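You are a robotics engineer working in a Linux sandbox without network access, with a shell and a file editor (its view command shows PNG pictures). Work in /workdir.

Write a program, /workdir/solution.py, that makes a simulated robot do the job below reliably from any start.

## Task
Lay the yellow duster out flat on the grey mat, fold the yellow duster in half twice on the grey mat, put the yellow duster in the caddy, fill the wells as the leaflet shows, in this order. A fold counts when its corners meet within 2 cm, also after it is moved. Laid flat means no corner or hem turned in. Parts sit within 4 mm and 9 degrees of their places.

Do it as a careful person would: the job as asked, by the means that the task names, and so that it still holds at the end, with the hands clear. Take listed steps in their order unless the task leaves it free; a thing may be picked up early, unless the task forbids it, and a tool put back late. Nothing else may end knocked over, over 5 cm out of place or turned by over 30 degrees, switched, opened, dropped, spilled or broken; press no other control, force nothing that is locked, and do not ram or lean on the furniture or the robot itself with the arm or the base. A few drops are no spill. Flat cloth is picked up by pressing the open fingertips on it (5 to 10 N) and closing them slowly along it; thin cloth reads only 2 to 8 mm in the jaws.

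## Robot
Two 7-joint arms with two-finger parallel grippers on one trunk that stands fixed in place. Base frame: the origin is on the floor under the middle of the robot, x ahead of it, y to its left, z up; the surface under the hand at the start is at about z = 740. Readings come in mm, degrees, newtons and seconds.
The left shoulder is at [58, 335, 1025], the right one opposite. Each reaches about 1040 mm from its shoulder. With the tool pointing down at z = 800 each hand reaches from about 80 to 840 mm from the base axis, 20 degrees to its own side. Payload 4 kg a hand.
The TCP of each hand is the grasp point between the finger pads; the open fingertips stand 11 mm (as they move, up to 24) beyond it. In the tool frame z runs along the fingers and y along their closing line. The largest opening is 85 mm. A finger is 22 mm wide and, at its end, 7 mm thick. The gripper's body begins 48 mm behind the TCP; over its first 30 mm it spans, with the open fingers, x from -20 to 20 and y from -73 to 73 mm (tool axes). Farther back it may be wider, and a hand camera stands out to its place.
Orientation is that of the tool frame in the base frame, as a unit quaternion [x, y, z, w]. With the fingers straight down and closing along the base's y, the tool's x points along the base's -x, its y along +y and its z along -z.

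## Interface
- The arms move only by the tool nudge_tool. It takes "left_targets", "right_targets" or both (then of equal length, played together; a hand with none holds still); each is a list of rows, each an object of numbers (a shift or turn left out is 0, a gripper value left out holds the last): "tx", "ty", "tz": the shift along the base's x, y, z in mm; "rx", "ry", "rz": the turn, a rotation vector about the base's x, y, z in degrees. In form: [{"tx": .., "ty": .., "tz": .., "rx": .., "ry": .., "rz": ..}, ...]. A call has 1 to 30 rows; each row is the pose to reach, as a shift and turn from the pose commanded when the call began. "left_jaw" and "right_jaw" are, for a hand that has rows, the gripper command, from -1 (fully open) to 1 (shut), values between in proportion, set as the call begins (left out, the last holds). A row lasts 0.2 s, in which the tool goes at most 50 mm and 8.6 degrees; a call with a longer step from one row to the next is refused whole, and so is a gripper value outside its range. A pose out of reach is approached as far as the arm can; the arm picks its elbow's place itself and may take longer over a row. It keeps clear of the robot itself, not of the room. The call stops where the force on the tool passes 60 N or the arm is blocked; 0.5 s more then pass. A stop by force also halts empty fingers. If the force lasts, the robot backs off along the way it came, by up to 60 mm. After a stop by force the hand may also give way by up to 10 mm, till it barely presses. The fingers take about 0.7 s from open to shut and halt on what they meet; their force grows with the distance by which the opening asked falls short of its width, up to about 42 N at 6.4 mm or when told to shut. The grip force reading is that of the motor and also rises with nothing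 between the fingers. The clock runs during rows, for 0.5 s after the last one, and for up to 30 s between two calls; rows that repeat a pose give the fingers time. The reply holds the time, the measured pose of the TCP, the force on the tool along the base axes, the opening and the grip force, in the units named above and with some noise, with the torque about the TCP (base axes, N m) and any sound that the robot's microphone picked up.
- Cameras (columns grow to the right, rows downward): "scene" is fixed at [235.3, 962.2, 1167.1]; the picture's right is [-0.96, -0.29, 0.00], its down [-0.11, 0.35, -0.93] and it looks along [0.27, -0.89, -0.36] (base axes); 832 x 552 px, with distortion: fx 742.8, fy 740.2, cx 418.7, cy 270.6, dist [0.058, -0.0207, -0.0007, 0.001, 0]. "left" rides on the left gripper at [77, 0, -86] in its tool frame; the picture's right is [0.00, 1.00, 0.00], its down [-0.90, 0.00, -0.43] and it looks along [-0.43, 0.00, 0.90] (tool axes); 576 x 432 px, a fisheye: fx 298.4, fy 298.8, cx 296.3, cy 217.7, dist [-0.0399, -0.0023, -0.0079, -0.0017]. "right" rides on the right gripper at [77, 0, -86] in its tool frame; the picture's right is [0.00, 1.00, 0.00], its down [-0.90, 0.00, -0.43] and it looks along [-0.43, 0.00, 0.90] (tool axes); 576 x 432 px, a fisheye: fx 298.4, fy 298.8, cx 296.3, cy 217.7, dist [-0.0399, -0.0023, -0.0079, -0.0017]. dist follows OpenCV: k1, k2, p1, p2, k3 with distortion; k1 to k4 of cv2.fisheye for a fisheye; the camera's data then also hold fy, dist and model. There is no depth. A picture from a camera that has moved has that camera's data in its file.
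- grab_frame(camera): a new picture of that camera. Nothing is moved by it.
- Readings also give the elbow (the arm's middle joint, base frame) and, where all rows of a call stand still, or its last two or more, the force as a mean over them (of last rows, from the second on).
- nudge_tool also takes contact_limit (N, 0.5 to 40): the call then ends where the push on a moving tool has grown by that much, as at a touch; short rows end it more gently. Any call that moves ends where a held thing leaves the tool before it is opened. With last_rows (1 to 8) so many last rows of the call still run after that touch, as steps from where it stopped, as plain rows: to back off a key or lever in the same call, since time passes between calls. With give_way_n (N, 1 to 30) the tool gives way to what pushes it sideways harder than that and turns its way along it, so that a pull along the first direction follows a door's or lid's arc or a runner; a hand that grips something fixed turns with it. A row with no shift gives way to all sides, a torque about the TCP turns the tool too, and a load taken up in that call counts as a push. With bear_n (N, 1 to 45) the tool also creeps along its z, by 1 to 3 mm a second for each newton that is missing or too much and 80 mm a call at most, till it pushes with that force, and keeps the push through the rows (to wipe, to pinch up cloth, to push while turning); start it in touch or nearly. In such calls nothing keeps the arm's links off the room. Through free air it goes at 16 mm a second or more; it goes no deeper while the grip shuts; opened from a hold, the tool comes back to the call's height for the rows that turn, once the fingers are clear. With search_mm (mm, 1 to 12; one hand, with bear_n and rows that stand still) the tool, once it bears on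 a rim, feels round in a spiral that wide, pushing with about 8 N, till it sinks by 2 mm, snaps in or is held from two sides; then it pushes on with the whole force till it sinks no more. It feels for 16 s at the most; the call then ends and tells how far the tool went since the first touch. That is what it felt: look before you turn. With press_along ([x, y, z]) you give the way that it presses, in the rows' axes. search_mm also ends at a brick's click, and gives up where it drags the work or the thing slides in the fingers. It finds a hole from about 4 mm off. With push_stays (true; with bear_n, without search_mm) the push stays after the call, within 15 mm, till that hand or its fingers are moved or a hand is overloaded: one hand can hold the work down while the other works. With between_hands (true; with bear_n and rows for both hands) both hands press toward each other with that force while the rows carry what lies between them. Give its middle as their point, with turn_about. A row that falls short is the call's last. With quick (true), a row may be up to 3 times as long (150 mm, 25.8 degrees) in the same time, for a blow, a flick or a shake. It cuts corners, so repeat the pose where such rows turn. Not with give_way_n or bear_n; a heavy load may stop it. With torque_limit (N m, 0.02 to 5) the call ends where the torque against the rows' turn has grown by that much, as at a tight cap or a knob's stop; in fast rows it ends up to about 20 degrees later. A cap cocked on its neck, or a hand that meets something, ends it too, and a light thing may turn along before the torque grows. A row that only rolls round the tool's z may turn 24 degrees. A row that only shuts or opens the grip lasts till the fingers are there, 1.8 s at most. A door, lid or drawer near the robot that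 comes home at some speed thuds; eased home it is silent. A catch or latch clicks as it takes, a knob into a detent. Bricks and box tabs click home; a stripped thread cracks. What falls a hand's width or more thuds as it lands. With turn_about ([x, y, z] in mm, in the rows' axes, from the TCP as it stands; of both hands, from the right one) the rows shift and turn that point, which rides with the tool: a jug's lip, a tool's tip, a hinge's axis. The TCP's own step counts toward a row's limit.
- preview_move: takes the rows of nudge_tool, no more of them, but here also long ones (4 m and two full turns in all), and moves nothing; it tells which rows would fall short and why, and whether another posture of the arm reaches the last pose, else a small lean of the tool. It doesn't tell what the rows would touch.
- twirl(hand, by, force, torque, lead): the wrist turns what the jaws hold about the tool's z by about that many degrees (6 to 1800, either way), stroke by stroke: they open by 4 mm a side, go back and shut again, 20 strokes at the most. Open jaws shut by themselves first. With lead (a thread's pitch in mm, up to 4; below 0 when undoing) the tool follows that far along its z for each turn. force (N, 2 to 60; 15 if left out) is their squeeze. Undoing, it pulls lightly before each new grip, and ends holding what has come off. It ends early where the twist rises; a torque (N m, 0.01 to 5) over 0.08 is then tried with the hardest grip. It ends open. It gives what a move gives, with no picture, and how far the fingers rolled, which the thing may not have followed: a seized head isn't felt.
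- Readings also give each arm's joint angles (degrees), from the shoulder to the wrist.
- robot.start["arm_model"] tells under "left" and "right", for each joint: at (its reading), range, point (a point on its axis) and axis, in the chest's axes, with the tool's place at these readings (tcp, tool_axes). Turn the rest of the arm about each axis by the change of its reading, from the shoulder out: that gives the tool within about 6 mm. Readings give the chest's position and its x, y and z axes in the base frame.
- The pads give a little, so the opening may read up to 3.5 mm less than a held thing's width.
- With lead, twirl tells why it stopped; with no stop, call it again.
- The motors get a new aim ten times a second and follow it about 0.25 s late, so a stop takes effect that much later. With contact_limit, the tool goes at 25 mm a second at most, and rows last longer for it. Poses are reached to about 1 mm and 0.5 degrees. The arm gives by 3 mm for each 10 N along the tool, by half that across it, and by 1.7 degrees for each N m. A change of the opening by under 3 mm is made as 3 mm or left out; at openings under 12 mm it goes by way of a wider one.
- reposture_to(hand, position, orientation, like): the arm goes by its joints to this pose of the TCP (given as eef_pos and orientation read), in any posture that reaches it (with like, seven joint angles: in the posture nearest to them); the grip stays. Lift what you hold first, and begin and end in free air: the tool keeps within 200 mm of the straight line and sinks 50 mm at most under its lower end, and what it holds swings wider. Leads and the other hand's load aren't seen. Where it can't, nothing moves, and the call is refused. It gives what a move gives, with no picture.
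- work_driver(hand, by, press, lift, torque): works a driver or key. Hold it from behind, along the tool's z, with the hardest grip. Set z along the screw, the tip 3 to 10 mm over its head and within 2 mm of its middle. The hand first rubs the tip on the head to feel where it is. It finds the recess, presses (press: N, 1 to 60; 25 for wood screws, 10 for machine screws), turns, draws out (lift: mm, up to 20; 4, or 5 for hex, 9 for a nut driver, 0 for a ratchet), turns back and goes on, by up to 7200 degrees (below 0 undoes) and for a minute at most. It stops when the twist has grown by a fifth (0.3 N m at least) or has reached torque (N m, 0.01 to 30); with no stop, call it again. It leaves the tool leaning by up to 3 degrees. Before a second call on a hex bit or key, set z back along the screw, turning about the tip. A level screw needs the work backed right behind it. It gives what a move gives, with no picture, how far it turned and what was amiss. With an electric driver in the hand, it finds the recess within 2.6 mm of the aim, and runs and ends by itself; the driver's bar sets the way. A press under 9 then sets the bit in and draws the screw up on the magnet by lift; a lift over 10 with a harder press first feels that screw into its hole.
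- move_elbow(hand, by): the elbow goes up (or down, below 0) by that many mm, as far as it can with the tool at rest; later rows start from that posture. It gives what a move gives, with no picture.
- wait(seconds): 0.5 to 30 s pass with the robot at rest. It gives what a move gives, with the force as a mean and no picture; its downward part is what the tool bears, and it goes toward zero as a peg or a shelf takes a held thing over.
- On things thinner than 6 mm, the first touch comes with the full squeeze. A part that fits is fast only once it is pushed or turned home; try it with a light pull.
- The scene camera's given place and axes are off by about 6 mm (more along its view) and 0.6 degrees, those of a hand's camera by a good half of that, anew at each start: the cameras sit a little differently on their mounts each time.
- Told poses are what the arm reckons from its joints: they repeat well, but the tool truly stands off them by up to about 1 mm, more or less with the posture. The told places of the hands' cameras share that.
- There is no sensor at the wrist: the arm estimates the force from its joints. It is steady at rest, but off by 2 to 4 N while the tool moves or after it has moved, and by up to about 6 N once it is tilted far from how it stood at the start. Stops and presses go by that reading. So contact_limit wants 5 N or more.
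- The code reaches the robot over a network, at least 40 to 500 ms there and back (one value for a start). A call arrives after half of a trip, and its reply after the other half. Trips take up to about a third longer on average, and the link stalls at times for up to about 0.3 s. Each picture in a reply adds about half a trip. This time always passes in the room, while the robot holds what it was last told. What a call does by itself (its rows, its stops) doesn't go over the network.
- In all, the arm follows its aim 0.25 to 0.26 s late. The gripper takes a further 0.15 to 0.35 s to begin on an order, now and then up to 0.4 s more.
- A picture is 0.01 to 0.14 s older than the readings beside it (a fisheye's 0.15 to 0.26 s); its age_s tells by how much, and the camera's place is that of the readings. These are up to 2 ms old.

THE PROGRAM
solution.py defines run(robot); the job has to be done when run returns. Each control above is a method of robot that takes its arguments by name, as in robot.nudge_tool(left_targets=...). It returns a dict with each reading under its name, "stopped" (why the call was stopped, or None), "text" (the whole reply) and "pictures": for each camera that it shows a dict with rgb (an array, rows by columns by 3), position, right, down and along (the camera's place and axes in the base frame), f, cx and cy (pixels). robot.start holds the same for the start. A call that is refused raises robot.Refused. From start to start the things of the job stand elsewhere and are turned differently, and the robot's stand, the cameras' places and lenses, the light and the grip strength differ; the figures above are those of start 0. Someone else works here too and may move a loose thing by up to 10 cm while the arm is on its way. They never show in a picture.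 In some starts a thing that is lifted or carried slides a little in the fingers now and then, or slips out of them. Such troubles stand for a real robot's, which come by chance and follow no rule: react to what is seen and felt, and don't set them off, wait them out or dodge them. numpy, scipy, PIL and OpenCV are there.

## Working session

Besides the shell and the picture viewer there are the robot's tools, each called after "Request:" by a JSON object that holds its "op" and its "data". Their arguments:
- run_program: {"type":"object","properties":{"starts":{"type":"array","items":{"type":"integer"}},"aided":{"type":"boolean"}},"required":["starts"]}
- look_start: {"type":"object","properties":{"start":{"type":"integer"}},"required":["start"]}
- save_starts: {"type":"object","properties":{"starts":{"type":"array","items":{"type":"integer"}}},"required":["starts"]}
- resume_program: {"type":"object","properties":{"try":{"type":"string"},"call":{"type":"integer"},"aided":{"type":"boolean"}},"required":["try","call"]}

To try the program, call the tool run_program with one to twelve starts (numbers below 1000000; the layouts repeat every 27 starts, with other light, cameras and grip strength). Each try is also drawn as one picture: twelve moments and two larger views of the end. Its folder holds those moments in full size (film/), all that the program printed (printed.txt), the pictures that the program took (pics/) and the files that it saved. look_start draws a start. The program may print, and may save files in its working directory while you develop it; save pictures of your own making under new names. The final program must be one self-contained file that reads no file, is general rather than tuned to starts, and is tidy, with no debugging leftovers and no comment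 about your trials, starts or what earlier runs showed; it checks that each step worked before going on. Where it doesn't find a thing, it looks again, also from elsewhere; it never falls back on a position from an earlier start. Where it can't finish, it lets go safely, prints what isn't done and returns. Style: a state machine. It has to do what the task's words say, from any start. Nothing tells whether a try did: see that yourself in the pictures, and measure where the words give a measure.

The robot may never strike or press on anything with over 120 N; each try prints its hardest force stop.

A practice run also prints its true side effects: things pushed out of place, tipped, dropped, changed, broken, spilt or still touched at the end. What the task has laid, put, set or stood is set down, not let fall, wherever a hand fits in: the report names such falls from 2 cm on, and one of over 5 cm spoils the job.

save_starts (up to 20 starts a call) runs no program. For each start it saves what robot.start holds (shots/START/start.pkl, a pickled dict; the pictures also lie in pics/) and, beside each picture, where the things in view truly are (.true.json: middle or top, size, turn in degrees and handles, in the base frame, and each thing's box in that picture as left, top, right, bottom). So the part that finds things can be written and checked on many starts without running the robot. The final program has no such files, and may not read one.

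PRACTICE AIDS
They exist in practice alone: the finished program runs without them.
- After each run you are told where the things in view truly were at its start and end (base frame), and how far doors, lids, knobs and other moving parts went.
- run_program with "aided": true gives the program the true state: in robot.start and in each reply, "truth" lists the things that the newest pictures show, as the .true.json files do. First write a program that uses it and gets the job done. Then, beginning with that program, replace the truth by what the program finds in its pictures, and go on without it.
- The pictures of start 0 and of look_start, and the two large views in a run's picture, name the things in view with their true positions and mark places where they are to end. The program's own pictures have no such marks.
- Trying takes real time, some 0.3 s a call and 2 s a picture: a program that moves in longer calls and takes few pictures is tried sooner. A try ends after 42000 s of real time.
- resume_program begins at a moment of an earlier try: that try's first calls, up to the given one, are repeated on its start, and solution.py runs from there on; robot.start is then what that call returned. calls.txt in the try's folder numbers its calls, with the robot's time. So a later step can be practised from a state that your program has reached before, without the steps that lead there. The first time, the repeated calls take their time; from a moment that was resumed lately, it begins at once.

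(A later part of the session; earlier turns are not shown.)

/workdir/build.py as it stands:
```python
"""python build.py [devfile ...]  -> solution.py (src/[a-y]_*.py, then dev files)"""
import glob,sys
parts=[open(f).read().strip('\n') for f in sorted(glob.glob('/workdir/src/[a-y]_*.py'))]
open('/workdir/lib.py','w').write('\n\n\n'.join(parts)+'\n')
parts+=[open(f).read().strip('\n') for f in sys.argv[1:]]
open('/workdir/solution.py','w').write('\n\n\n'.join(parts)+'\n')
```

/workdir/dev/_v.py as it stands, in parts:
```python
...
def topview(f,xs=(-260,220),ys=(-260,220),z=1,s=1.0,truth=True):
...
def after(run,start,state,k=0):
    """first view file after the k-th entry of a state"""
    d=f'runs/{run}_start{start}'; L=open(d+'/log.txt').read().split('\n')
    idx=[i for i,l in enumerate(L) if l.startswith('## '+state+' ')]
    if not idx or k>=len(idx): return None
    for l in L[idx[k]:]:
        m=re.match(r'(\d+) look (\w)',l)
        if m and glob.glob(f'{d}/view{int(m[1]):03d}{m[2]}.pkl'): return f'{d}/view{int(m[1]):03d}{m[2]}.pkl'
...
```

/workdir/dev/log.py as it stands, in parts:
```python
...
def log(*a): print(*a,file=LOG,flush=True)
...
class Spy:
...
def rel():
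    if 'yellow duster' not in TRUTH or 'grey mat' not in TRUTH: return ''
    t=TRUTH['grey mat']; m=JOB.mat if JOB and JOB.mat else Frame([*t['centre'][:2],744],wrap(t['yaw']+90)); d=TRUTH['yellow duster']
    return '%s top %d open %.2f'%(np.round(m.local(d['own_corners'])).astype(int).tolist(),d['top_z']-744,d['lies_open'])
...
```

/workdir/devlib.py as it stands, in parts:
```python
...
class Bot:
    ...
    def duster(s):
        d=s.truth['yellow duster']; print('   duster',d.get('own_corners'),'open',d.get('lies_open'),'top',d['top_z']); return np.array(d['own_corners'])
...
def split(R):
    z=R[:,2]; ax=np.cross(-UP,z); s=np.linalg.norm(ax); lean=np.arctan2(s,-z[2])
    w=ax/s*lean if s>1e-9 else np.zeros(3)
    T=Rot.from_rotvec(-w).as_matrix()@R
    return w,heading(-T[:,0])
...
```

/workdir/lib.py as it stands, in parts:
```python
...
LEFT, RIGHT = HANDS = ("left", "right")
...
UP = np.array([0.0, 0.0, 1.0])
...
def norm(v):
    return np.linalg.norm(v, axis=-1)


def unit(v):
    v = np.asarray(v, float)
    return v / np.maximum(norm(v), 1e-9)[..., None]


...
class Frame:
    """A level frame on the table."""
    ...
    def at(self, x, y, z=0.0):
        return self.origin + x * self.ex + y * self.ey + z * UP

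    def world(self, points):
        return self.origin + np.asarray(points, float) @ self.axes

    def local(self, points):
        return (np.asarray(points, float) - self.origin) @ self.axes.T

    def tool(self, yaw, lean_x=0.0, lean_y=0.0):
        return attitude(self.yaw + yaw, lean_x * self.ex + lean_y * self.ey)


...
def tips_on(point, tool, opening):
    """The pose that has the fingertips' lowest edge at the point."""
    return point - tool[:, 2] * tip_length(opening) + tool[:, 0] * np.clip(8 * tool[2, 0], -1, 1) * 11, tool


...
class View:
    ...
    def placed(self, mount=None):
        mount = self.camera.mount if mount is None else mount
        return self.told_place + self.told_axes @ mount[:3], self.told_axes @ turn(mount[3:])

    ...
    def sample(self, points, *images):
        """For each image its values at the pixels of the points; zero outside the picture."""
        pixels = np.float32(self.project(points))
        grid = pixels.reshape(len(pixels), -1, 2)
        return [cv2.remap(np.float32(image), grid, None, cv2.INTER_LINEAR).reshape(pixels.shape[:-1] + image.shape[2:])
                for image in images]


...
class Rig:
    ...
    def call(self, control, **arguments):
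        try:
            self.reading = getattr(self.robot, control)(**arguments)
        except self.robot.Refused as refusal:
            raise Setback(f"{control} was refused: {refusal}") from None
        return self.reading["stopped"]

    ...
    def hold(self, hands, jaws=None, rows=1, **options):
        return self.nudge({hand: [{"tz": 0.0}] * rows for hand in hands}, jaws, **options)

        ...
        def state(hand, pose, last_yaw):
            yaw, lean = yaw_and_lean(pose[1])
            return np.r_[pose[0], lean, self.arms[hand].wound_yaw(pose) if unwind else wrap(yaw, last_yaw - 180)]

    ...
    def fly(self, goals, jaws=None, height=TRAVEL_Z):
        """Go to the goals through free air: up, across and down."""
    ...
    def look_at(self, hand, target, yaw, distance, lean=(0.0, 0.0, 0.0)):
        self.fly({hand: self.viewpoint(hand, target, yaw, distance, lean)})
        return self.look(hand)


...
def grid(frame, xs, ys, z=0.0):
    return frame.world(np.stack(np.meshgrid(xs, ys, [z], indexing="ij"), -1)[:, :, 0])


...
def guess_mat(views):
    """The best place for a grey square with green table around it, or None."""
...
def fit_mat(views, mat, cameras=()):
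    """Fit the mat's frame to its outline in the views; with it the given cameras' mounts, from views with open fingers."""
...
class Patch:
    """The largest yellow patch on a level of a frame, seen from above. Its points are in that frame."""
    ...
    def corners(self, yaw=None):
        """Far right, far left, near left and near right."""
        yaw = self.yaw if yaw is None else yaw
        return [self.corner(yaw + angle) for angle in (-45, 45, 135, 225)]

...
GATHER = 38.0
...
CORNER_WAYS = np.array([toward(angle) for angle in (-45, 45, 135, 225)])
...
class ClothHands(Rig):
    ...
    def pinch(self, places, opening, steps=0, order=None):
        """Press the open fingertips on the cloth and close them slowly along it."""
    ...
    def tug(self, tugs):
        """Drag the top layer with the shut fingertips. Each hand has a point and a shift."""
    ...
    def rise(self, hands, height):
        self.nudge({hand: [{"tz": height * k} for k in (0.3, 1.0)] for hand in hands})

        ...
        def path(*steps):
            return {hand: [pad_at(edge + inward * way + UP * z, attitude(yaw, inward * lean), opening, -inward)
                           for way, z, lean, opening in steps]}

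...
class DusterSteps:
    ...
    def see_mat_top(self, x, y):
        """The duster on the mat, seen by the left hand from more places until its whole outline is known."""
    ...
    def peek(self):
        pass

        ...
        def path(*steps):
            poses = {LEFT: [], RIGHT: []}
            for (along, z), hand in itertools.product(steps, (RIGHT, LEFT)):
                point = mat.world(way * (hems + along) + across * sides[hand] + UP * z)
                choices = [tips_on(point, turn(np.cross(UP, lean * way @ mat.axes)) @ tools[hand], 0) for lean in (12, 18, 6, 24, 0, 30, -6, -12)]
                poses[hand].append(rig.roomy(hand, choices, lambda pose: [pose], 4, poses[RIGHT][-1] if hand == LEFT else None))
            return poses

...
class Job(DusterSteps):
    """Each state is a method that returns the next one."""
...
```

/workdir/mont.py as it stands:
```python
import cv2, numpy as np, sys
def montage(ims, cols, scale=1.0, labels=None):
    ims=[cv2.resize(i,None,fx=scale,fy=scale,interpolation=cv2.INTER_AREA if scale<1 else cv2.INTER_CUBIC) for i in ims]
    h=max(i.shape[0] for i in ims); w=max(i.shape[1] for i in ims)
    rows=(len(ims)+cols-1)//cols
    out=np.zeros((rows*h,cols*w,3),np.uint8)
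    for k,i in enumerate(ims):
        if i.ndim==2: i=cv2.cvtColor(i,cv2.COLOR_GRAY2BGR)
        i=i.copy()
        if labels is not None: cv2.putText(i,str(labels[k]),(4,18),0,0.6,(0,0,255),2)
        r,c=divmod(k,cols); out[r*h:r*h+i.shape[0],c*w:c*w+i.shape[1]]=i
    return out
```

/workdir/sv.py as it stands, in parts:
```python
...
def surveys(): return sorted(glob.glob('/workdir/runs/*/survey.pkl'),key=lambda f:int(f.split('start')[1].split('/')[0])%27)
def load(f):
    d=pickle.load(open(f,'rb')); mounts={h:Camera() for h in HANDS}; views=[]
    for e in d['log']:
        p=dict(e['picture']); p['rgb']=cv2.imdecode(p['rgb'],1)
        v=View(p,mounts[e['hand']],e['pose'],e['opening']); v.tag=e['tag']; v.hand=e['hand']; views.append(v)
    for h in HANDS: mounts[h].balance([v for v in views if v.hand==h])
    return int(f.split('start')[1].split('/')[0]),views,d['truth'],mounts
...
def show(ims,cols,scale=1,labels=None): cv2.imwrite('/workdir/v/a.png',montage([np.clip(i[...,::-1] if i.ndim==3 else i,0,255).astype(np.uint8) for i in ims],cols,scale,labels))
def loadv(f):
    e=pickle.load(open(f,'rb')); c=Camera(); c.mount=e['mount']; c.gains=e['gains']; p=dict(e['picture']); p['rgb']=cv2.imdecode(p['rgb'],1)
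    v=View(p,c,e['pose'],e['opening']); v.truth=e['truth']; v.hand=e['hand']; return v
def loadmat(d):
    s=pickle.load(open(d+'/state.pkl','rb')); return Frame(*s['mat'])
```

```bash
cd /workdir && for s in 277 285; do echo == $s; grep -E '^(## (check_flat|stretch|end)|#>|!!)' runs/083_start$s/log.txt | grep -v '## stretch' | cut -c1-130 | sed 's/, /,/g' | head -14; done; tail -8 runs/083_start277/log.txt | cut -c1-260; python - <<E
from dev._v import *
ims=[topview(after('083',285,'check_flat',k),(-220,220),(-220,220)) for k in (0,2,5)]+[topview(after('083',277,'check_flat',k),(-220,220),(-220,220)) for k in (0,1,2)]
show(ims,3,0.9)
E
```

```text
== 277
## check_flat 46 [[168,-107,1],[147,156,1],[-133,185,22],[-136,-102,1]] top 27 open 0.90
#> [273. 277. 269. 300.] [64. 70.  1.  5.] 0.78
## check_flat 58 [[154,-167,1],[144,133,3],[-154,133,8],[-148,-166,1]] top 8 open 1.00
#> [186. 315. 299. 301.] [ 6. 19.  4.  7.] 0.78
## check_flat 70 [[234,-10,-3],[131,162,1],[-154,144,3],[-41,-134,1]] top 29 open 0.91
#> [246. 244. 296. 294.] [ 98.  88. 132. 128.] 0.545
## check_flat 82 [[158,-128,1],[153,144,1],[-145,146,7],[-129,-152,1]] top 19 open 0.97
#> [196. 300. 295. 287.] [12. 20.  2.  6.] 0.773
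## check_flat 96 [[159,-130,4],[147,167,1],[-147,147,7],[-122,-150,1]] top 10 open 0.98
#> [171. 312. 297. 284.] [ 6. 24. -0. 12.] 0.709
!! stretch a move was stopped: stopped in row 1 (left hand): the arm was blocked (hand on the other arm); the commanded pose is no
## end 112 [[159,-130,4],[147,167,1],[-147,147,7],[-122,-150,1]] top 10 open 0.98
== 285
## check_flat 44 [[167,-108,1],[150,160,1],[-132,186,22],[-121,-88,1]] top 25 open 0.90
#> [272. 278. 254. 304.] [13.  9.  1. -0.] 0.82
## check_flat 56 [[154,-168,1],[130,132,3],[-169,114,5],[-134,-167,1]] top 5 open 1.00
#> [298. 298. 284. 301.] [9. 4. 4. 4.] 0.943
## check_flat 68 [[158,-152,1],[149,150,3],[-153,146,4],[-130,-138,1]] top 4 open 1.00
#> [299. 300. 285. 302.] [11.  5.  3.  3.] 0.948
## check_flat 80 [[158,-152,1],[149,150,3],[-153,146,4],[-130,-138,1]] top 4 open 1.00
#> [300. 300. 284. 302.] [11.  5.  3.  3.] 0.948
## check_flat 93 [[158,-152,1],[148,149,2],[-153,144,4],[-129,-139,1]] top 4 open 1.00
#> [297. 300. 283. 300.] [10.  4.  3.  3.] 0.944
## check_flat 105 [[156,-153,1],[147,148,2],[-153,143,3],[-130,-140,1]] top 4 open 1.00
#> [299. 298. 283. 300.] [10.  6.  4.  3.] 0.943
## check_flat 117 [[156,-153,1],[147,147,2],[-153,143,4],[-130,-140,1]] top 4 open 1.00
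#> [297. 299. 283. 301.] [11.  4.  4.  3.] 0.943
107 nudge t212 r p[626, -191, 822] F[0, -32, -15] w0.0 g27 q[6, 51, -14, 72, 11, 60, 47]  
108 repos t213 r p[625, -195, 817] F[-2, -28, -14] w0.0 g26 q[11, 50, -2, 73, 0, 58, 55]  
109 nudge t214 l p[623, -22, 826] F[4, 28, 11] w0.0 g26 q[24, 60, -18, 52, 15, 68, 30]  
110 nudge t215 l p[624, -21, 828] F[4, 28, 7] w0.0 g27 q[24, 60, -18, 52, 15, 68, 30]  
111 repos t216 l p[624, -14, 831] F[1, 17, 4] w0.0 g27 q[29, 58, -2, 53, 0, 67, 38]  
112 nudge t217 l p[624, -12, 827] F[1, 0, -1] w0.0 g26 q[29, 58, -3, 54, -1, 66, 38] r p[629, -188, 822] F[1, -1, -2] w0.0 g27 q[12, 49, -2, 73, -1, 57, 55] stopped in row 1 (left hand): the arm was blocked (hand on the other arm); the commanded pose is now th
!! stretch a move was stopped: stopped in row 1 (left hand): the arm was blocked (hand on the other arm); the commanded pose is now the measured one
## end 112 [[159, -130, 4], [147, 167, 1], [-147, 147, 7], [-122, -150, 1]] top 10 open 0.98
```

View /workdir/v/a.png

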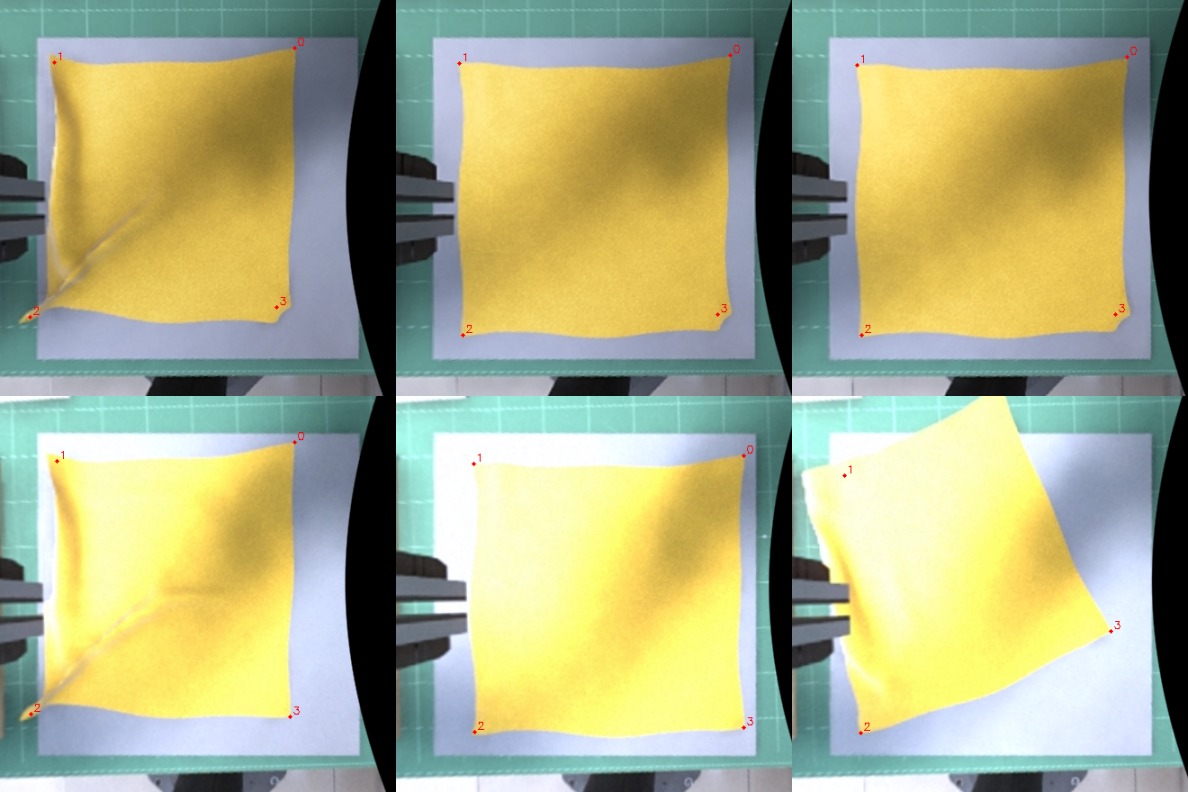

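```bash
cd /workdir && python - <<E
from dev._v import *
f=after('083',277,'check_flat',1); v=loadv(f); m=loadmat('runs/083_start277')
print(v.camera.gains)
for p in ((130,120),(100,100),(0,120),(0,0),(100,-100),(0,165),(165,0),(0,-175)):
    raw,t=v.sample(m.at(*p,1)[None],v.raw,v.tint); print(p,raw[0],t[0])
# brightness statistics over all check_flat views
rows=[]
for d in sorted(glob.glob('runs/08[0-3]_start*')):
    run,s=d[5:8],int(d.split('start')[1]); f=after(run,s,'check_flat',1)
    if not f: continue
    v=loadv(f); m=loadmat(d); raw,t,c=v.sample(grid(m,np.arange(-110,110,4),np.arange(-110,90,4),1),v.raw,v.tint,v.clear); k=c>.99
    rows.append((np.percentile(t[k][:,1],99).round(2),s,np.percentile(raw[k][:,2],99).round(),v.raw.mean().round()))
print(*sorted(rows)[-8:],sep='\n')
ims=[]
for f in (after('083',285,'check_flat',2),after('083',285,'find_duster',0),after('083',293,'check_strip',1)):
    v=loadv(f); m=loadmat(f.rsplit('/',1)[0]); c=m.local(v.truth['yellow duster']['own_corners'])[3]
    im=topview(f,(c[0]-80,c[0]+80),(c[1]-60,c[1]+100),1,0.4,False); g=im.astype(float)[...,1]; g=g-cv2.GaussianBlur(g,(0,0),20); ims.append(np.dstack([np.clip(128+5*cv2.GaussianBlur(g,(0,0),1.5),0,255)]*3) if len(ims)==2 else im)
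show(ims,3,1)
E
```

```text
[1.   1.   1.03]
(130, 120) [254.6  253.18 205.65] [-0.   -0.17]
(100, 100) [253.28 254.34 197.75] [-0.01 -0.22]
(0, 120) [253.68 254.34 192.48] [-0.   -0.24]
(0, 0) [254.72 252.56 109.25] [ 0.   -0.78]
(100, -100) [214.5  181.9   76.99] [ 0.16 -0.78]
(0, 165) [114.31 117.62 125.12] [-0.03  0.08]
(165, 0) [252.26 252.85 253.81] [-0.    0.03]
(0, -175) [208.7  220.84 245.75] [-0.06  0.13]
(np.float32(-0.5), 282, np.float32(145.0), np.float64(120.0))
(np.float32(-0.49), 246, np.float32(132.0), np.float64(115.0))
(np.float32(-0.49), 273, np.float32(140.0), np.float64(121.0))
(np.float32(-0.48), 217, np.float32(149.0), np.float64(133.0))
(np.float32(-0.48), 250, np.float32(146.0), np.float64(129.0))
(np.float32(-0.47), 210, np.float32(158.0), np.float64(134.0))
(np.float32(-0.46), 213, np.float32(159.0), np.float64(129.0))
(np.float32(-0.22), 277, np.float32(197.0), np.float64(148.0))
```

View /workdir/v/a.png

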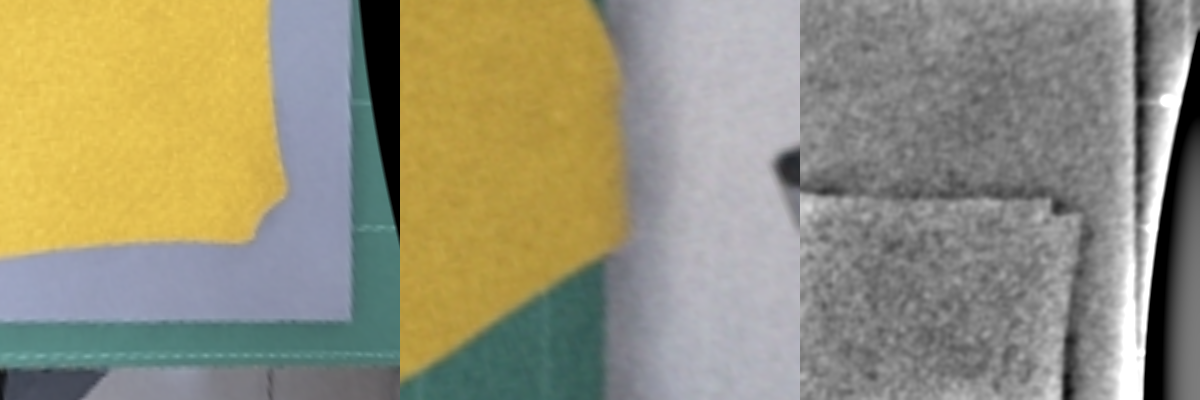

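```bash
cd /workdir && cat > dev/resume.py <<'E'
# resume harness: FROM = run number; then(job) gives the first state
def run(robot):
    global JOB
    n=int(os.getcwd().split('start')[-1]); s=pickle.load(open(f'/workdir/runs/{FROM}_start{n}/state.pkl','rb'))
    spy=Spy(robot); first=pickle.load(open('/workdir/shots/0/start.pkl','rb'))
    spy.start={'arm_model':first['arm_model'],'chest position':first['chest position'],**robot.start,'pictures':first['pictures']}
    JOB=job=Job(spy); job.mat=Frame(*s['mat'])
    for h,(mount,gains) in s['cameras'].items(): job.rig.cameras[h].mount,job.rig.cameras[h].gains=mount,gains
    if 'left_eef_pos' not in robot.start: job.rig.call('wait',seconds=0.5)
    job.survey=lambda: then(job)
    job.run(); log('## end',job.rig.robot.n,rel())
E
cat > dev/t1.py <<'E'
FROM='083'
def then(job):
    rig,mat=job.rig,job.mat
    job.duster=job.see_mat_top(-10,15); c=job.duster.corners(0)[3]
    rig.tug({LEFT:(mat.world(c-CORNER_WAYS[3]*35),-CORNER_WAYS[3]@mat.axes*45)})
    job.duster=job.see_mat_top(-10,15); c=job.duster.corners(0)[3]
    rig.tug({LEFT:(mat.world(c-CORNER_WAYS[3]*30),(CORNER_WAYS[3]*205-c*[1,1,0])@mat.axes)})
    job.duster=job.see_mat_top(-10,15); c=job.duster.corners(0)[3]
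    p=mat.world(c-CORNER_WAYS[3]*35); tool=mat.tool(225)
    rig.fly({LEFT:tips_on(p+UP*50,tool,GATHER)},{LEFT:GATHER}); rig.pinch({LEFT:(p,tool)},GATHER); rig.rise([LEFT],50); job.peek(); rig.rise([LEFT],-44); rig.hold([LEFT],{LEFT:GATHER}); rig.rise([LEFT],50)
    job.see_mat_top(-10,15)
E
python build.py dev/log.py dev/resume.py dev/t1.py; sed -n 66,70p runs/083_start285/calls.txt
```

```text
66 150.7 s nudge_tool
67 152.7 s nudge_tool
68 153.8 s nudge_tool
69 157.5 s nudge_tool
70 160.1 s nudge_tool
```

Request:
{"op": "resume_program", "data": {"try": "runs/083_start285", "call": 68, "aided": true}}

```text
start 285: the program ran to its end; ended at 239 s after 52 calls; force stops 0; side effects: none; picture: runs/084_start285/film.png
truly, at the start (base frame, mm): yellow duster middle [539.0, -368.0, 741.0], its own corners [[748.0, -438.0, 741.0], [611.0, -168.0, 745.0], [339.0, -302.0, 741.0], [476.0, -543.0, 709.0]], 100% lying open; grey mat top [432.0, -71.0, 744.0], turned -90.0 degrees; caddy top [392.0, 263.0, 746.0], turned -91.0 degrees; caddy middle [441.0, 262.0, 755.0], turned -91.0 degrees; silver paint bottle middle [409.0, 580.0, 755.0], turned -2.0 degrees; gold paint bottle middle [552.0, 576.0, 755.0], turned -5.0 degrees; black paint bottle middle [471.0, 589.0, 755.0], turned 178.0 degrees; white glue bottle middle [524.0, 471.0, 792.0], turned -59.0 degrees; red paint dauber middle [610.0, 406.0, 751.0], turned 89.0 degrees; blue paint dauber middle [447.0, 476.0, 776.0], turned -124.0 degrees; green paint dauber middle [341.0, 441.0, 776.0], turned 83.0 degrees; orange paint dauber middle [302.0, 582.0, 751.0], turned -178.0 degrees; grey mat middle [432.0, -71.0, 742.0], turned -90.0 degrees; bottle board middle [430.0,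 470.0, 743.0], turned -90.0 degrees; caddy leaflet middle [761.0, 240.0, 873.0], turned -87.0 degrees
truly, at the end (base frame, mm): yellow duster middle [432.0, -75.0, 745.0], its own corners [[590.0, -225.0, 745.0], [580.0, 76.0, 746.0], [277.0, 66.0, 748.0], [306.0, -213.0, 745.0]], 99% lying open; grey mat top [432.0, -71.0, 744.0], turned -90.0 degrees; caddy top [392.0, 263.0, 746.0], turned -91.0 degrees; caddy middle [441.0, 262.0, 755.0], turned -91.0 degrees; silver paint bottle middle [409.0, 580.0, 755.0], turned -2.0 degrees; gold paint bottle middle [552.0, 576.0, 755.0], turned -5.0 degrees; black paint bottle middle [471.0, 589.0, 755.0], turned 178.0 degrees; white glue bottle middle [524.0, 471.0, 792.0], turned -59.0 degrees; red paint dauber middle [610.0, 406.0, 751.0], turned 89.0 degrees; blue paint dauber middle [447.0, 476.0, 776.0], turned -124.0 degrees; green paint dauber middle [341.0, 441.0, 776.0], turned 83.0 degrees; orange paint dauber middle [302.0, 582.0, 751.0], turned -178.0 degrees; grey mat middle [432.0, -71.0, 742.0], turned -90.0 degrees
```

```bash
cd /workdir && grep -E "look|!!" runs/084_start285/log.txt | sed 's/, /,/g'; python - <<E
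from dev._v import *
fs=sorted(glob.glob('runs/084_start285/pics/*t.png')); print(fs)
ims=[cv2.imread(f)[...,::-1] for f in fs[-4:]]
show(ims[1:3],2,1)
E
```

```text
3 look left [[158,-152,1],[149,150,3],[-153,146,4],[-130,-138,1]] top 4 open 1.00
5 look left [[158,-152,1],[149,150,3],[-153,146,4],[-130,-138,1]] top 4 open 1.00
7 look left [[158,-152,1],[149,150,3],[-153,146,4],[-130,-138,1]] top 4 open 1.00
15 look left [[158,-152,1],[149,150,3],[-153,146,4],[-111,-116,1]] top 23 open 0.96
17 look left [[158,-152,1],[149,150,3],[-153,146,4],[-111,-116,1]] top 23 open 0.96
19 look left [[158,-152,1],[149,150,3],[-153,146,4],[-111,-116,1]] top 23 open 0.96
27 look left [[158,-152,1],[149,149,3],[-154,143,4],[-124,-139,1]] top 9 open 1.00
29 look left [[158,-152,1],[149,149,3],[-154,143,4],[-124,-139,1]] top 9 open 1.00
31 look left [[158,-152,1],[149,149,3],[-154,143,4],[-124,-139,1]] top 9 open 1.00
42 look left [[159,-152,1],[147,149,2],[-156,137,4],[-125,-142,1]] top 12 open 0.99
48 look left [[159,-152,1],[147,149,2],[-156,137,4],[-125,-142,1]] top 12 open 0.99
50 look left [[159,-152,1],[147,149,2],[-156,137,4],[-125,-142,1]] top 12 open 0.99
52 look left [[159,-152,1],[147,149,2],[-156,137,4],[-125,-142,1]] top 12 open 0.99
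['runs/084_start285/pics/093_left.png', 'runs/084_start285/pics/096_left.png', 'runs/084_start285/pics/098_left.png', 'runs/084_start285/pics/107_left.png', 'runs/084_start285/pics/110_left.png', 'runs/084_start285/pics/112_left.png', 'runs/084_start285/pics/121_left.png', 'runs/084_start285/pics/123_left.png', 'runs/084_start285/pics/126_left.png', 'runs/084_start285/pics/138_left.png', 'runs/084_start285/pics/145_left.png', 'runs/084_start285/pics/147_left.png', 'runs/084_start285/pics/149_left.png']
```

View /workdir/v/a.png

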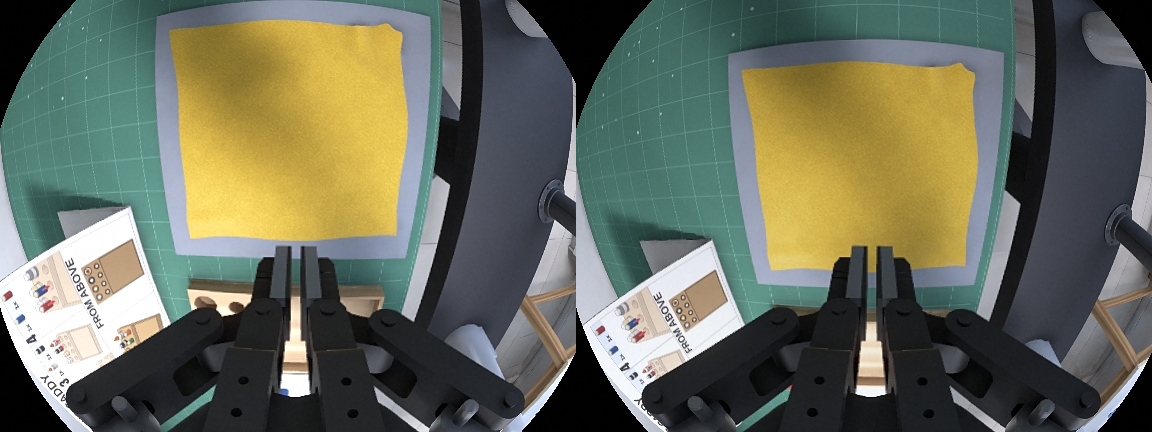

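```bash
cd /workdir && cat > dev/t1.py <<'E'
FROM='083'
def then(job):
    rig,mat=job.rig,job.mat
    def corner():
        p=Patch([rig.look_at(LEFT,mat.at(-120,-110),90,200)],mat,(-200,-30),(-200,-30)); d=p.outline@CORNER_WAYS[3]; return p.outline[d>d.max()-5].mean(0)
    c=corner(); rig.tug({LEFT:(mat.world(c-CORNER_WAYS[3]*6),-CORNER_WAYS[3]@mat.axes*30)})
    c=corner(); rig.tug({LEFT:(mat.world(c-CORNER_WAYS[3]*16),(CORNER_WAYS[3]*214-c*[1,1,0])@mat.axes)})
    c=corner(); rig.tug({LEFT:(mat.world(c-CORNER_WAYS[3]*22),CORNER_WAYS[3]@mat.axes*30),RIGHT:(mat.at(60,-100,2),mat.ex)})
    corner()
E
python build.py dev/log.py dev/resume.py dev/t1.py
```

```text
(no output)
```

Request:
{"op": "resume_program", "data": {"try": "runs/083_start285", "call": 68, "aided": true}}

```text
start 285: the program ran to its end; ended at 160 s after 4 calls; force stops 0; side effects: none; picture: runs/085_start285/film.png
truly, at the start (base frame, mm): yellow duster middle [539.0, -368.0, 741.0], its own corners [[748.0, -438.0, 741.0], [611.0, -168.0, 745.0], [339.0, -302.0, 741.0], [476.0, -543.0, 709.0]], 100% lying open; grey mat top [432.0, -71.0, 744.0], turned -90.0 degrees; caddy top [392.0, 263.0, 746.0], turned -91.0 degrees; caddy middle [441.0, 262.0, 755.0], turned -91.0 degrees; silver paint bottle middle [409.0, 580.0, 755.0], turned -2.0 degrees; gold paint bottle middle [552.0, 576.0, 755.0], turned -5.0 degrees; black paint bottle middle [471.0, 589.0, 755.0], turned 178.0 degrees; white glue bottle middle [524.0, 471.0, 792.0], turned -59.0 degrees; red paint dauber middle [610.0, 406.0, 751.0], turned 89.0 degrees; blue paint dauber middle [447.0, 476.0, 776.0], turned -124.0 degrees; green paint dauber middle [341.0, 441.0, 776.0], turned 83.0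 degrees; orange paint dauber middle [302.0, 582.0, 751.0], turned -178.0 degrees; grey mat middle [432.0, -71.0, 742.0], turned -90.0 degrees; bottle board middle [430.0, 470.0, 743.0], turned -90.0 degrees; caddy leaflet middle [761.0, 240.0, 873.0], turned -87.0 degrees
truly, at the end (base frame, mm): yellow duster middle [431.0, -72.0, 745.0], its own corners [[589.0, -225.0, 745.0], [582.0, 77.0, 747.0], [280.0, 75.0, 748.0], [301.0, -209.0, 745.0]], 100% lying open; grey mat top [432.0, -71.0, 744.0], turned -90.0 degrees; caddy top [392.0, 263.0, 746.0], turned -91.0 degrees; caddy middle [441.0, 262.0, 755.0], turned -91.0 degrees; silver paint bottle middle [409.0, 580.0, 755.0], turned -2.0 degrees; gold paint bottle middle [552.0, 576.0, 755.0], turned -5.0 degrees; black paint bottle middle [471.0, 589.0, 755.0], turned 178.0 degrees; white glue bottle middle [524.0, 471.0, 792.0], turned -59.0 degrees; red paint dauber middle [610.0, 406.0, 751.0], turned 89.0 degrees; blue paint dauber middle [447.0, 476.0, 776.0], turned -124.0 degrees; green paint dauber middle [341.0, 441.0, 776.0], turned 83.0 degrees; orange paint dauber middle [302.0, 582.0, 751.0], turned -178.0 degrees; grey mat middle [432.0, -71.0, 742.0], turned -90.0 degrees; caddy leaflet middle [761.0, 240.0, 873.0], turned -87.0 degrees; bottle board middle [430.0, 470.0, 743.0], turned -90.0 degrees
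<lambda>: reposture_to was refused: it found no way there; nothing moved
```

```bash
cd /workdir && grep -E "look|!!" runs/085_start285/log.txt | sed 's/, /,/g'; python - <<E
from dev._v import *
fs=sorted(glob.glob('runs/085_start285/view0*l.pkl'))[1:]
import shutil; shutil.copy('runs/083_start285/state.pkl','runs/085_start285/state.pkl')
show([topview(f,(-200,-60),(-200,-60),1,0.5) for f in fs],4,1)
E
```

```text
Traceback (most recent call last):
  File "<stdin>", line 4, in <module>
  File "/workdir/sv.py", line 15, in show
    def show(ims,cols,scale=1,labels=None): cv2.imwrite('/workdir/v/a.png',montage([np.clip(i[...,::-1] if i.ndim==3 else i,0,255).astype(np.uint8) for i in ims],cols,scale,labels))
                                                                           ~~~~~~~^^^^^^^^^^^^^^^^^^^^^^^^^^^^^^^^^^^^^^^^^^^^^^^^^^^^^^^^^^^^^^^^^^^^^^^^^^^^^^^^^^^^^^^^^^^^^^^^^^
  File "/workdir/mont.py", line 4, in montage
    h=max(i.shape[0] for i in ims); w=max(i.shape[1] for i in ims)
ValueError: max() iterable argument is empty
```

View /workdir/v/a.png

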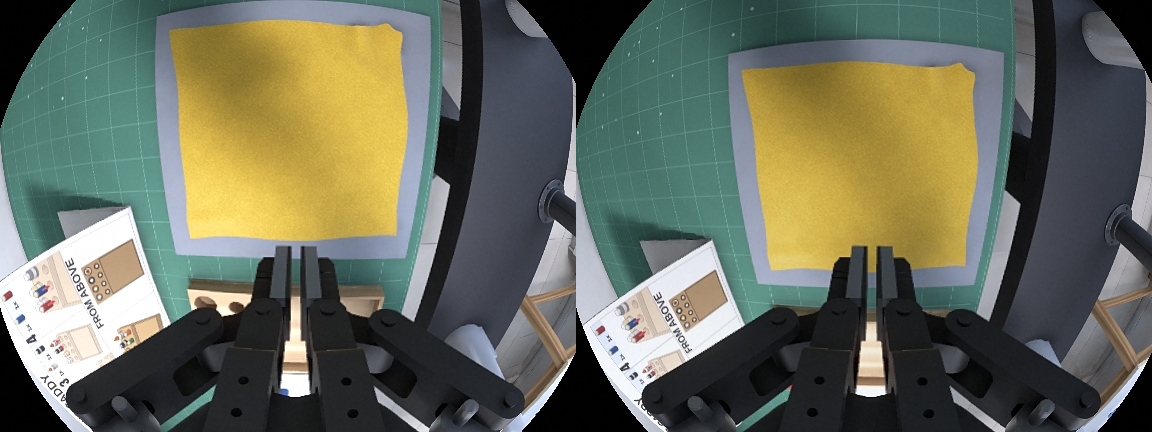

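```bash
cd /workdir && cat dev/survey.py | sed -n 1,36p | cut -c1-220; python - <<E
from sv import *
fs=surveys(); s,views,T,m=load(fs[12]); print(s,[v.tag for v in views]); 
for k in ('caddy','caddy_top','white glue bottle','red paint dauber','caddy leaflet'): print(T[k])
show([v.rgb for v in views if v.tag in ('caddy','b1','b3','wells')],2,1.2)
E
```

```text
import pickle, time
def run(robot):
    rig=Rig(robot); T={}
    def note(r):
        for t in r.get('truth') or []: T[t['name']+('_top' if 'top' in t else '')]=t
    note(robot.start); log=[]
    def look(h,tag):
        time.sleep(.5); r=robot.grab_frame(camera=h); note(r); p=dict(r['pictures'][h]); p['rgb']=cv2.imencode('.png',p['rgb'])[1]
        log.append(dict(tag=tag,hand=h,picture=p,pose=rig.pose(h),opening=rig.opening(h),joints=rig.reading[h+'_joint angles']))
    for h in HANDS:
        p=dict(robot.start['pictures'][h]); p['rgb']=cv2.imencode('.png',p['rgb'])[1]
        log.append(dict(tag='start',hand=h,picture=p,pose=rig.pose(h),opening=rig.opening(h),joints=rig.reading[h+'_joint angles']))
    M=np.array(T['grey mat_top']['top']); C=np.array(T['caddy']['centre']); D=np.array(T['yellow duster']['centre'])
    V=rig.viewpoint
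    def go(**g):
        s=rig.move(g,unwind=True,step=45,swing=8)
        if s: print('!',s,[(h,rig.reading[h+'_joint angles']) for h in g])
    t=rig.reading['time']
    rig.repose(LEFT,V(LEFT,C,110,330)); t1=rig.reading['time']; look(LEFT,'caddy')
    rig.repose(RIGHT,V(RIGHT,M,180,400)); t2=rig.reading['time']; look(RIGHT,'mat')
    ey=np.array([0,1.,0]); ex=np.array([1.,0,0])
    go(left=V(LEFT,C+[-90,205,20],90,300,15*ey),right=V(RIGHT,M+[0,-60,0],290,350)); look(LEFT,'b1'); look(RIGHT,'mat')
    go(left=V(LEFT,C+[110,205,20],90,300,15*ey),right=V(RIGHT,D,290,400)); look(LEFT,'b2'); look(RIGHT,'duster')
    go(left=V(LEFT,C+[110,205,20],270,300,-15*ey),right=(np.array([420,-400,1000.]),attitude(180))); look(LEFT,'b3')
    go(left=V(LEFT,C+[-90,205,20],270,300,-15*ey)); look(LEFT,'b4')
    go(left=V(LEFT,C+[100,0,15],270,200)); look(LEFT,'wells')
    go(left=V(LEFT,M,250,400)); look(LEFT,'mat')
    go(left=V(LEFT,M+[0,40,0],135,330)); look(LEFT,'mat')
    go(left=V(LEFT,M,10,400)); look(LEFT,'mat')
    if 0:
        go(left=V(LEFT,M,90,200))
        for w in (70,55,40,25,10,0):
            rig.hold([LEFT],{LEFT:w},4); look(LEFT,'jaw')
        r=robot.preview_move(left_targets=[dict(tx=100),dict(tx=600),dict(tx=100,rz=-170)]); open('preview.txt','w').write(repr(r))
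    #print('repose %.0f %.0f total %.0f'%(t1-t,t2-t1,rig.reading['time']))
    pickle.dump(dict(log=log,truth=T),open('survey.pkl','wb'))
12 ['start', 'start', 'caddy', 'mat', 'b1', 'mat', 'b2', 'duster', 'b3', 'b4', 'wells', 'mat', 'mat', 'mat']
{'name': 'caddy', 'centre': [495.0, 320.0, 755.0], 'size': [206.0, 310.0, 30.0], 'yaw': -93.0, 'tilt': 0, 'foot_top_z': [740.0, 770.0]}
{'name': 'caddy', 'top': [446.0, 322.0, 746.0], 'size': [194.0, 200.0], 'yaw': -93.0}
{'name': 'white glue bottle', 'centre': [679.0, 522.0, 772.0], 'size': [34.0, 34.0, 92.0], 'yaw': 68.0, 'tilt': 69, 'foot_top_z': [733.0, 810.0]}
{'name': 'red paint dauber', 'centre': [583.0, 584.0, 776.0], 'size': [22.0, 22.0, 60.0], 'yaw': -178.0, 'tilt': 0, 'foot_top_z': [746.0, 806.0]}
{'name': 'caddy leaflet', 'centre': [807.0, 350.0, 873.0], 'size': [420.0, 193.0, 265.0], 'yaw': -86.0, 'tilt': 0, 'foot_top_z': [740.0, 1005.0]}
```

View /workdir/v/a.png

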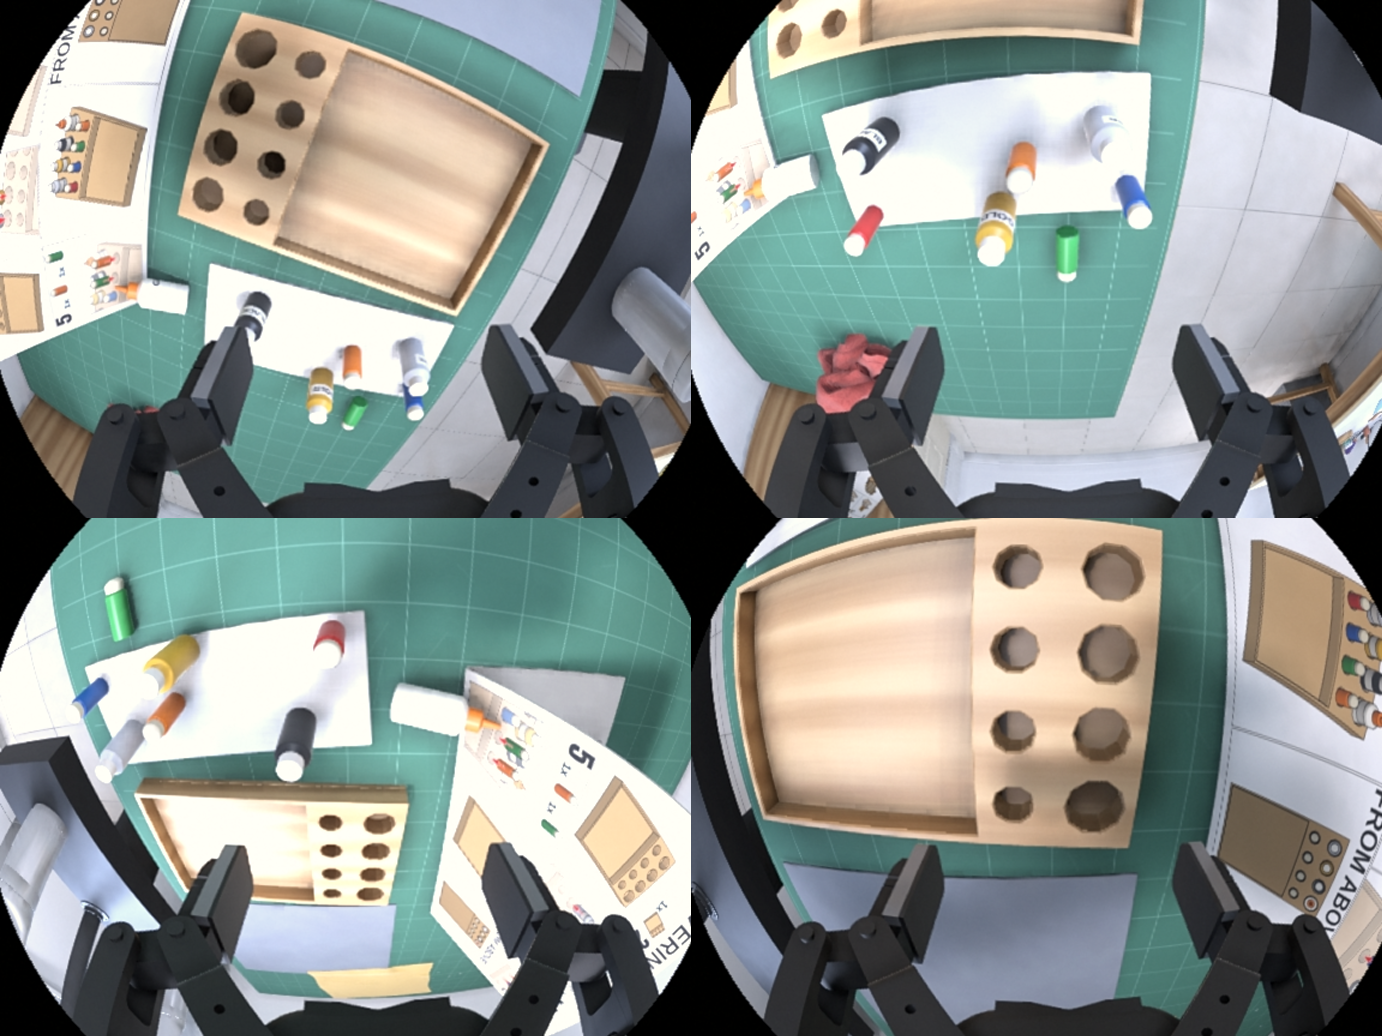

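```bash
cd /workdir && cat > dev/_leaf.py <<'E'
from sv import *
def calib(f):
    s,views,T,m=load(f); mat=guess_mat([v for v in views if v.tag=='start'])
    mat=fit_mat([v for v in views if v.tag in('start','mat')],mat,list(m.values())); return s,views,T,mat
import os
if not os.path.exists('dev/calib.pkl'):
    out={}
    for f in surveys():
        s,views,T,mat=calib(f); out[f]={v.hand:v.camera.mount for v in views},(mat.origin,mat.yaw)
    pickle.dump(out,open('dev/calib.pkl','wb'))
CAL=pickle.load(open('dev/calib.pkl','rb'))
def cload(f):
    s,views,T,m=load(f)
    for h in HANDS: m[h].mount=CAL[f][0][h]
    return s,views,T,Frame(*CAL[f][1])
def leaf(T,us,vs):
    t=T['caddy leaflet']; F=Frame([*t['centre'][:2],740],t['yaw']+90); up=unit(F.ex*193+UP*265)
    return F.at(-96.5,0)+up*vs[:,None,None]-F.ey*us[None,:,None]
E
python - <<E
from dev._leaf import *
fs=surveys(); ims=[]
for f in fs:
    s,views,T,mat=cload(f)
    if 'caddy leaflet' not in T: print('none',s); continue
    P=leaf(T,np.arange(-215,215,0.5),np.arange(330,-5,-0.5)); best=np.zeros(P.shape[:2]); im=np.zeros(P.shape,np.float32); n=unit(np.cross(P[1,0]-P[0,0],P[0,1]-P[0,0]))
    for v in views:
        if v.hand!=LEFT: continue
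        rgb,c=v.sample(P,v.rgb,v.clear); d=v.placed()[0]-P; q=(c>.99)*np.abs(unit(d)@n)**.5/norm(d); k=q>best; im[k]=rgb[k]; best[k]=q[k]
    ims.append(im)
pickle.dump([i.astype(np.uint8) for i in np.clip(ims,0,255)],open('/tmp/leaf.pkl','wb'))
show([ims[1],np.median(ims,0)],2,0.9)
E
```

```text
(no output)
```

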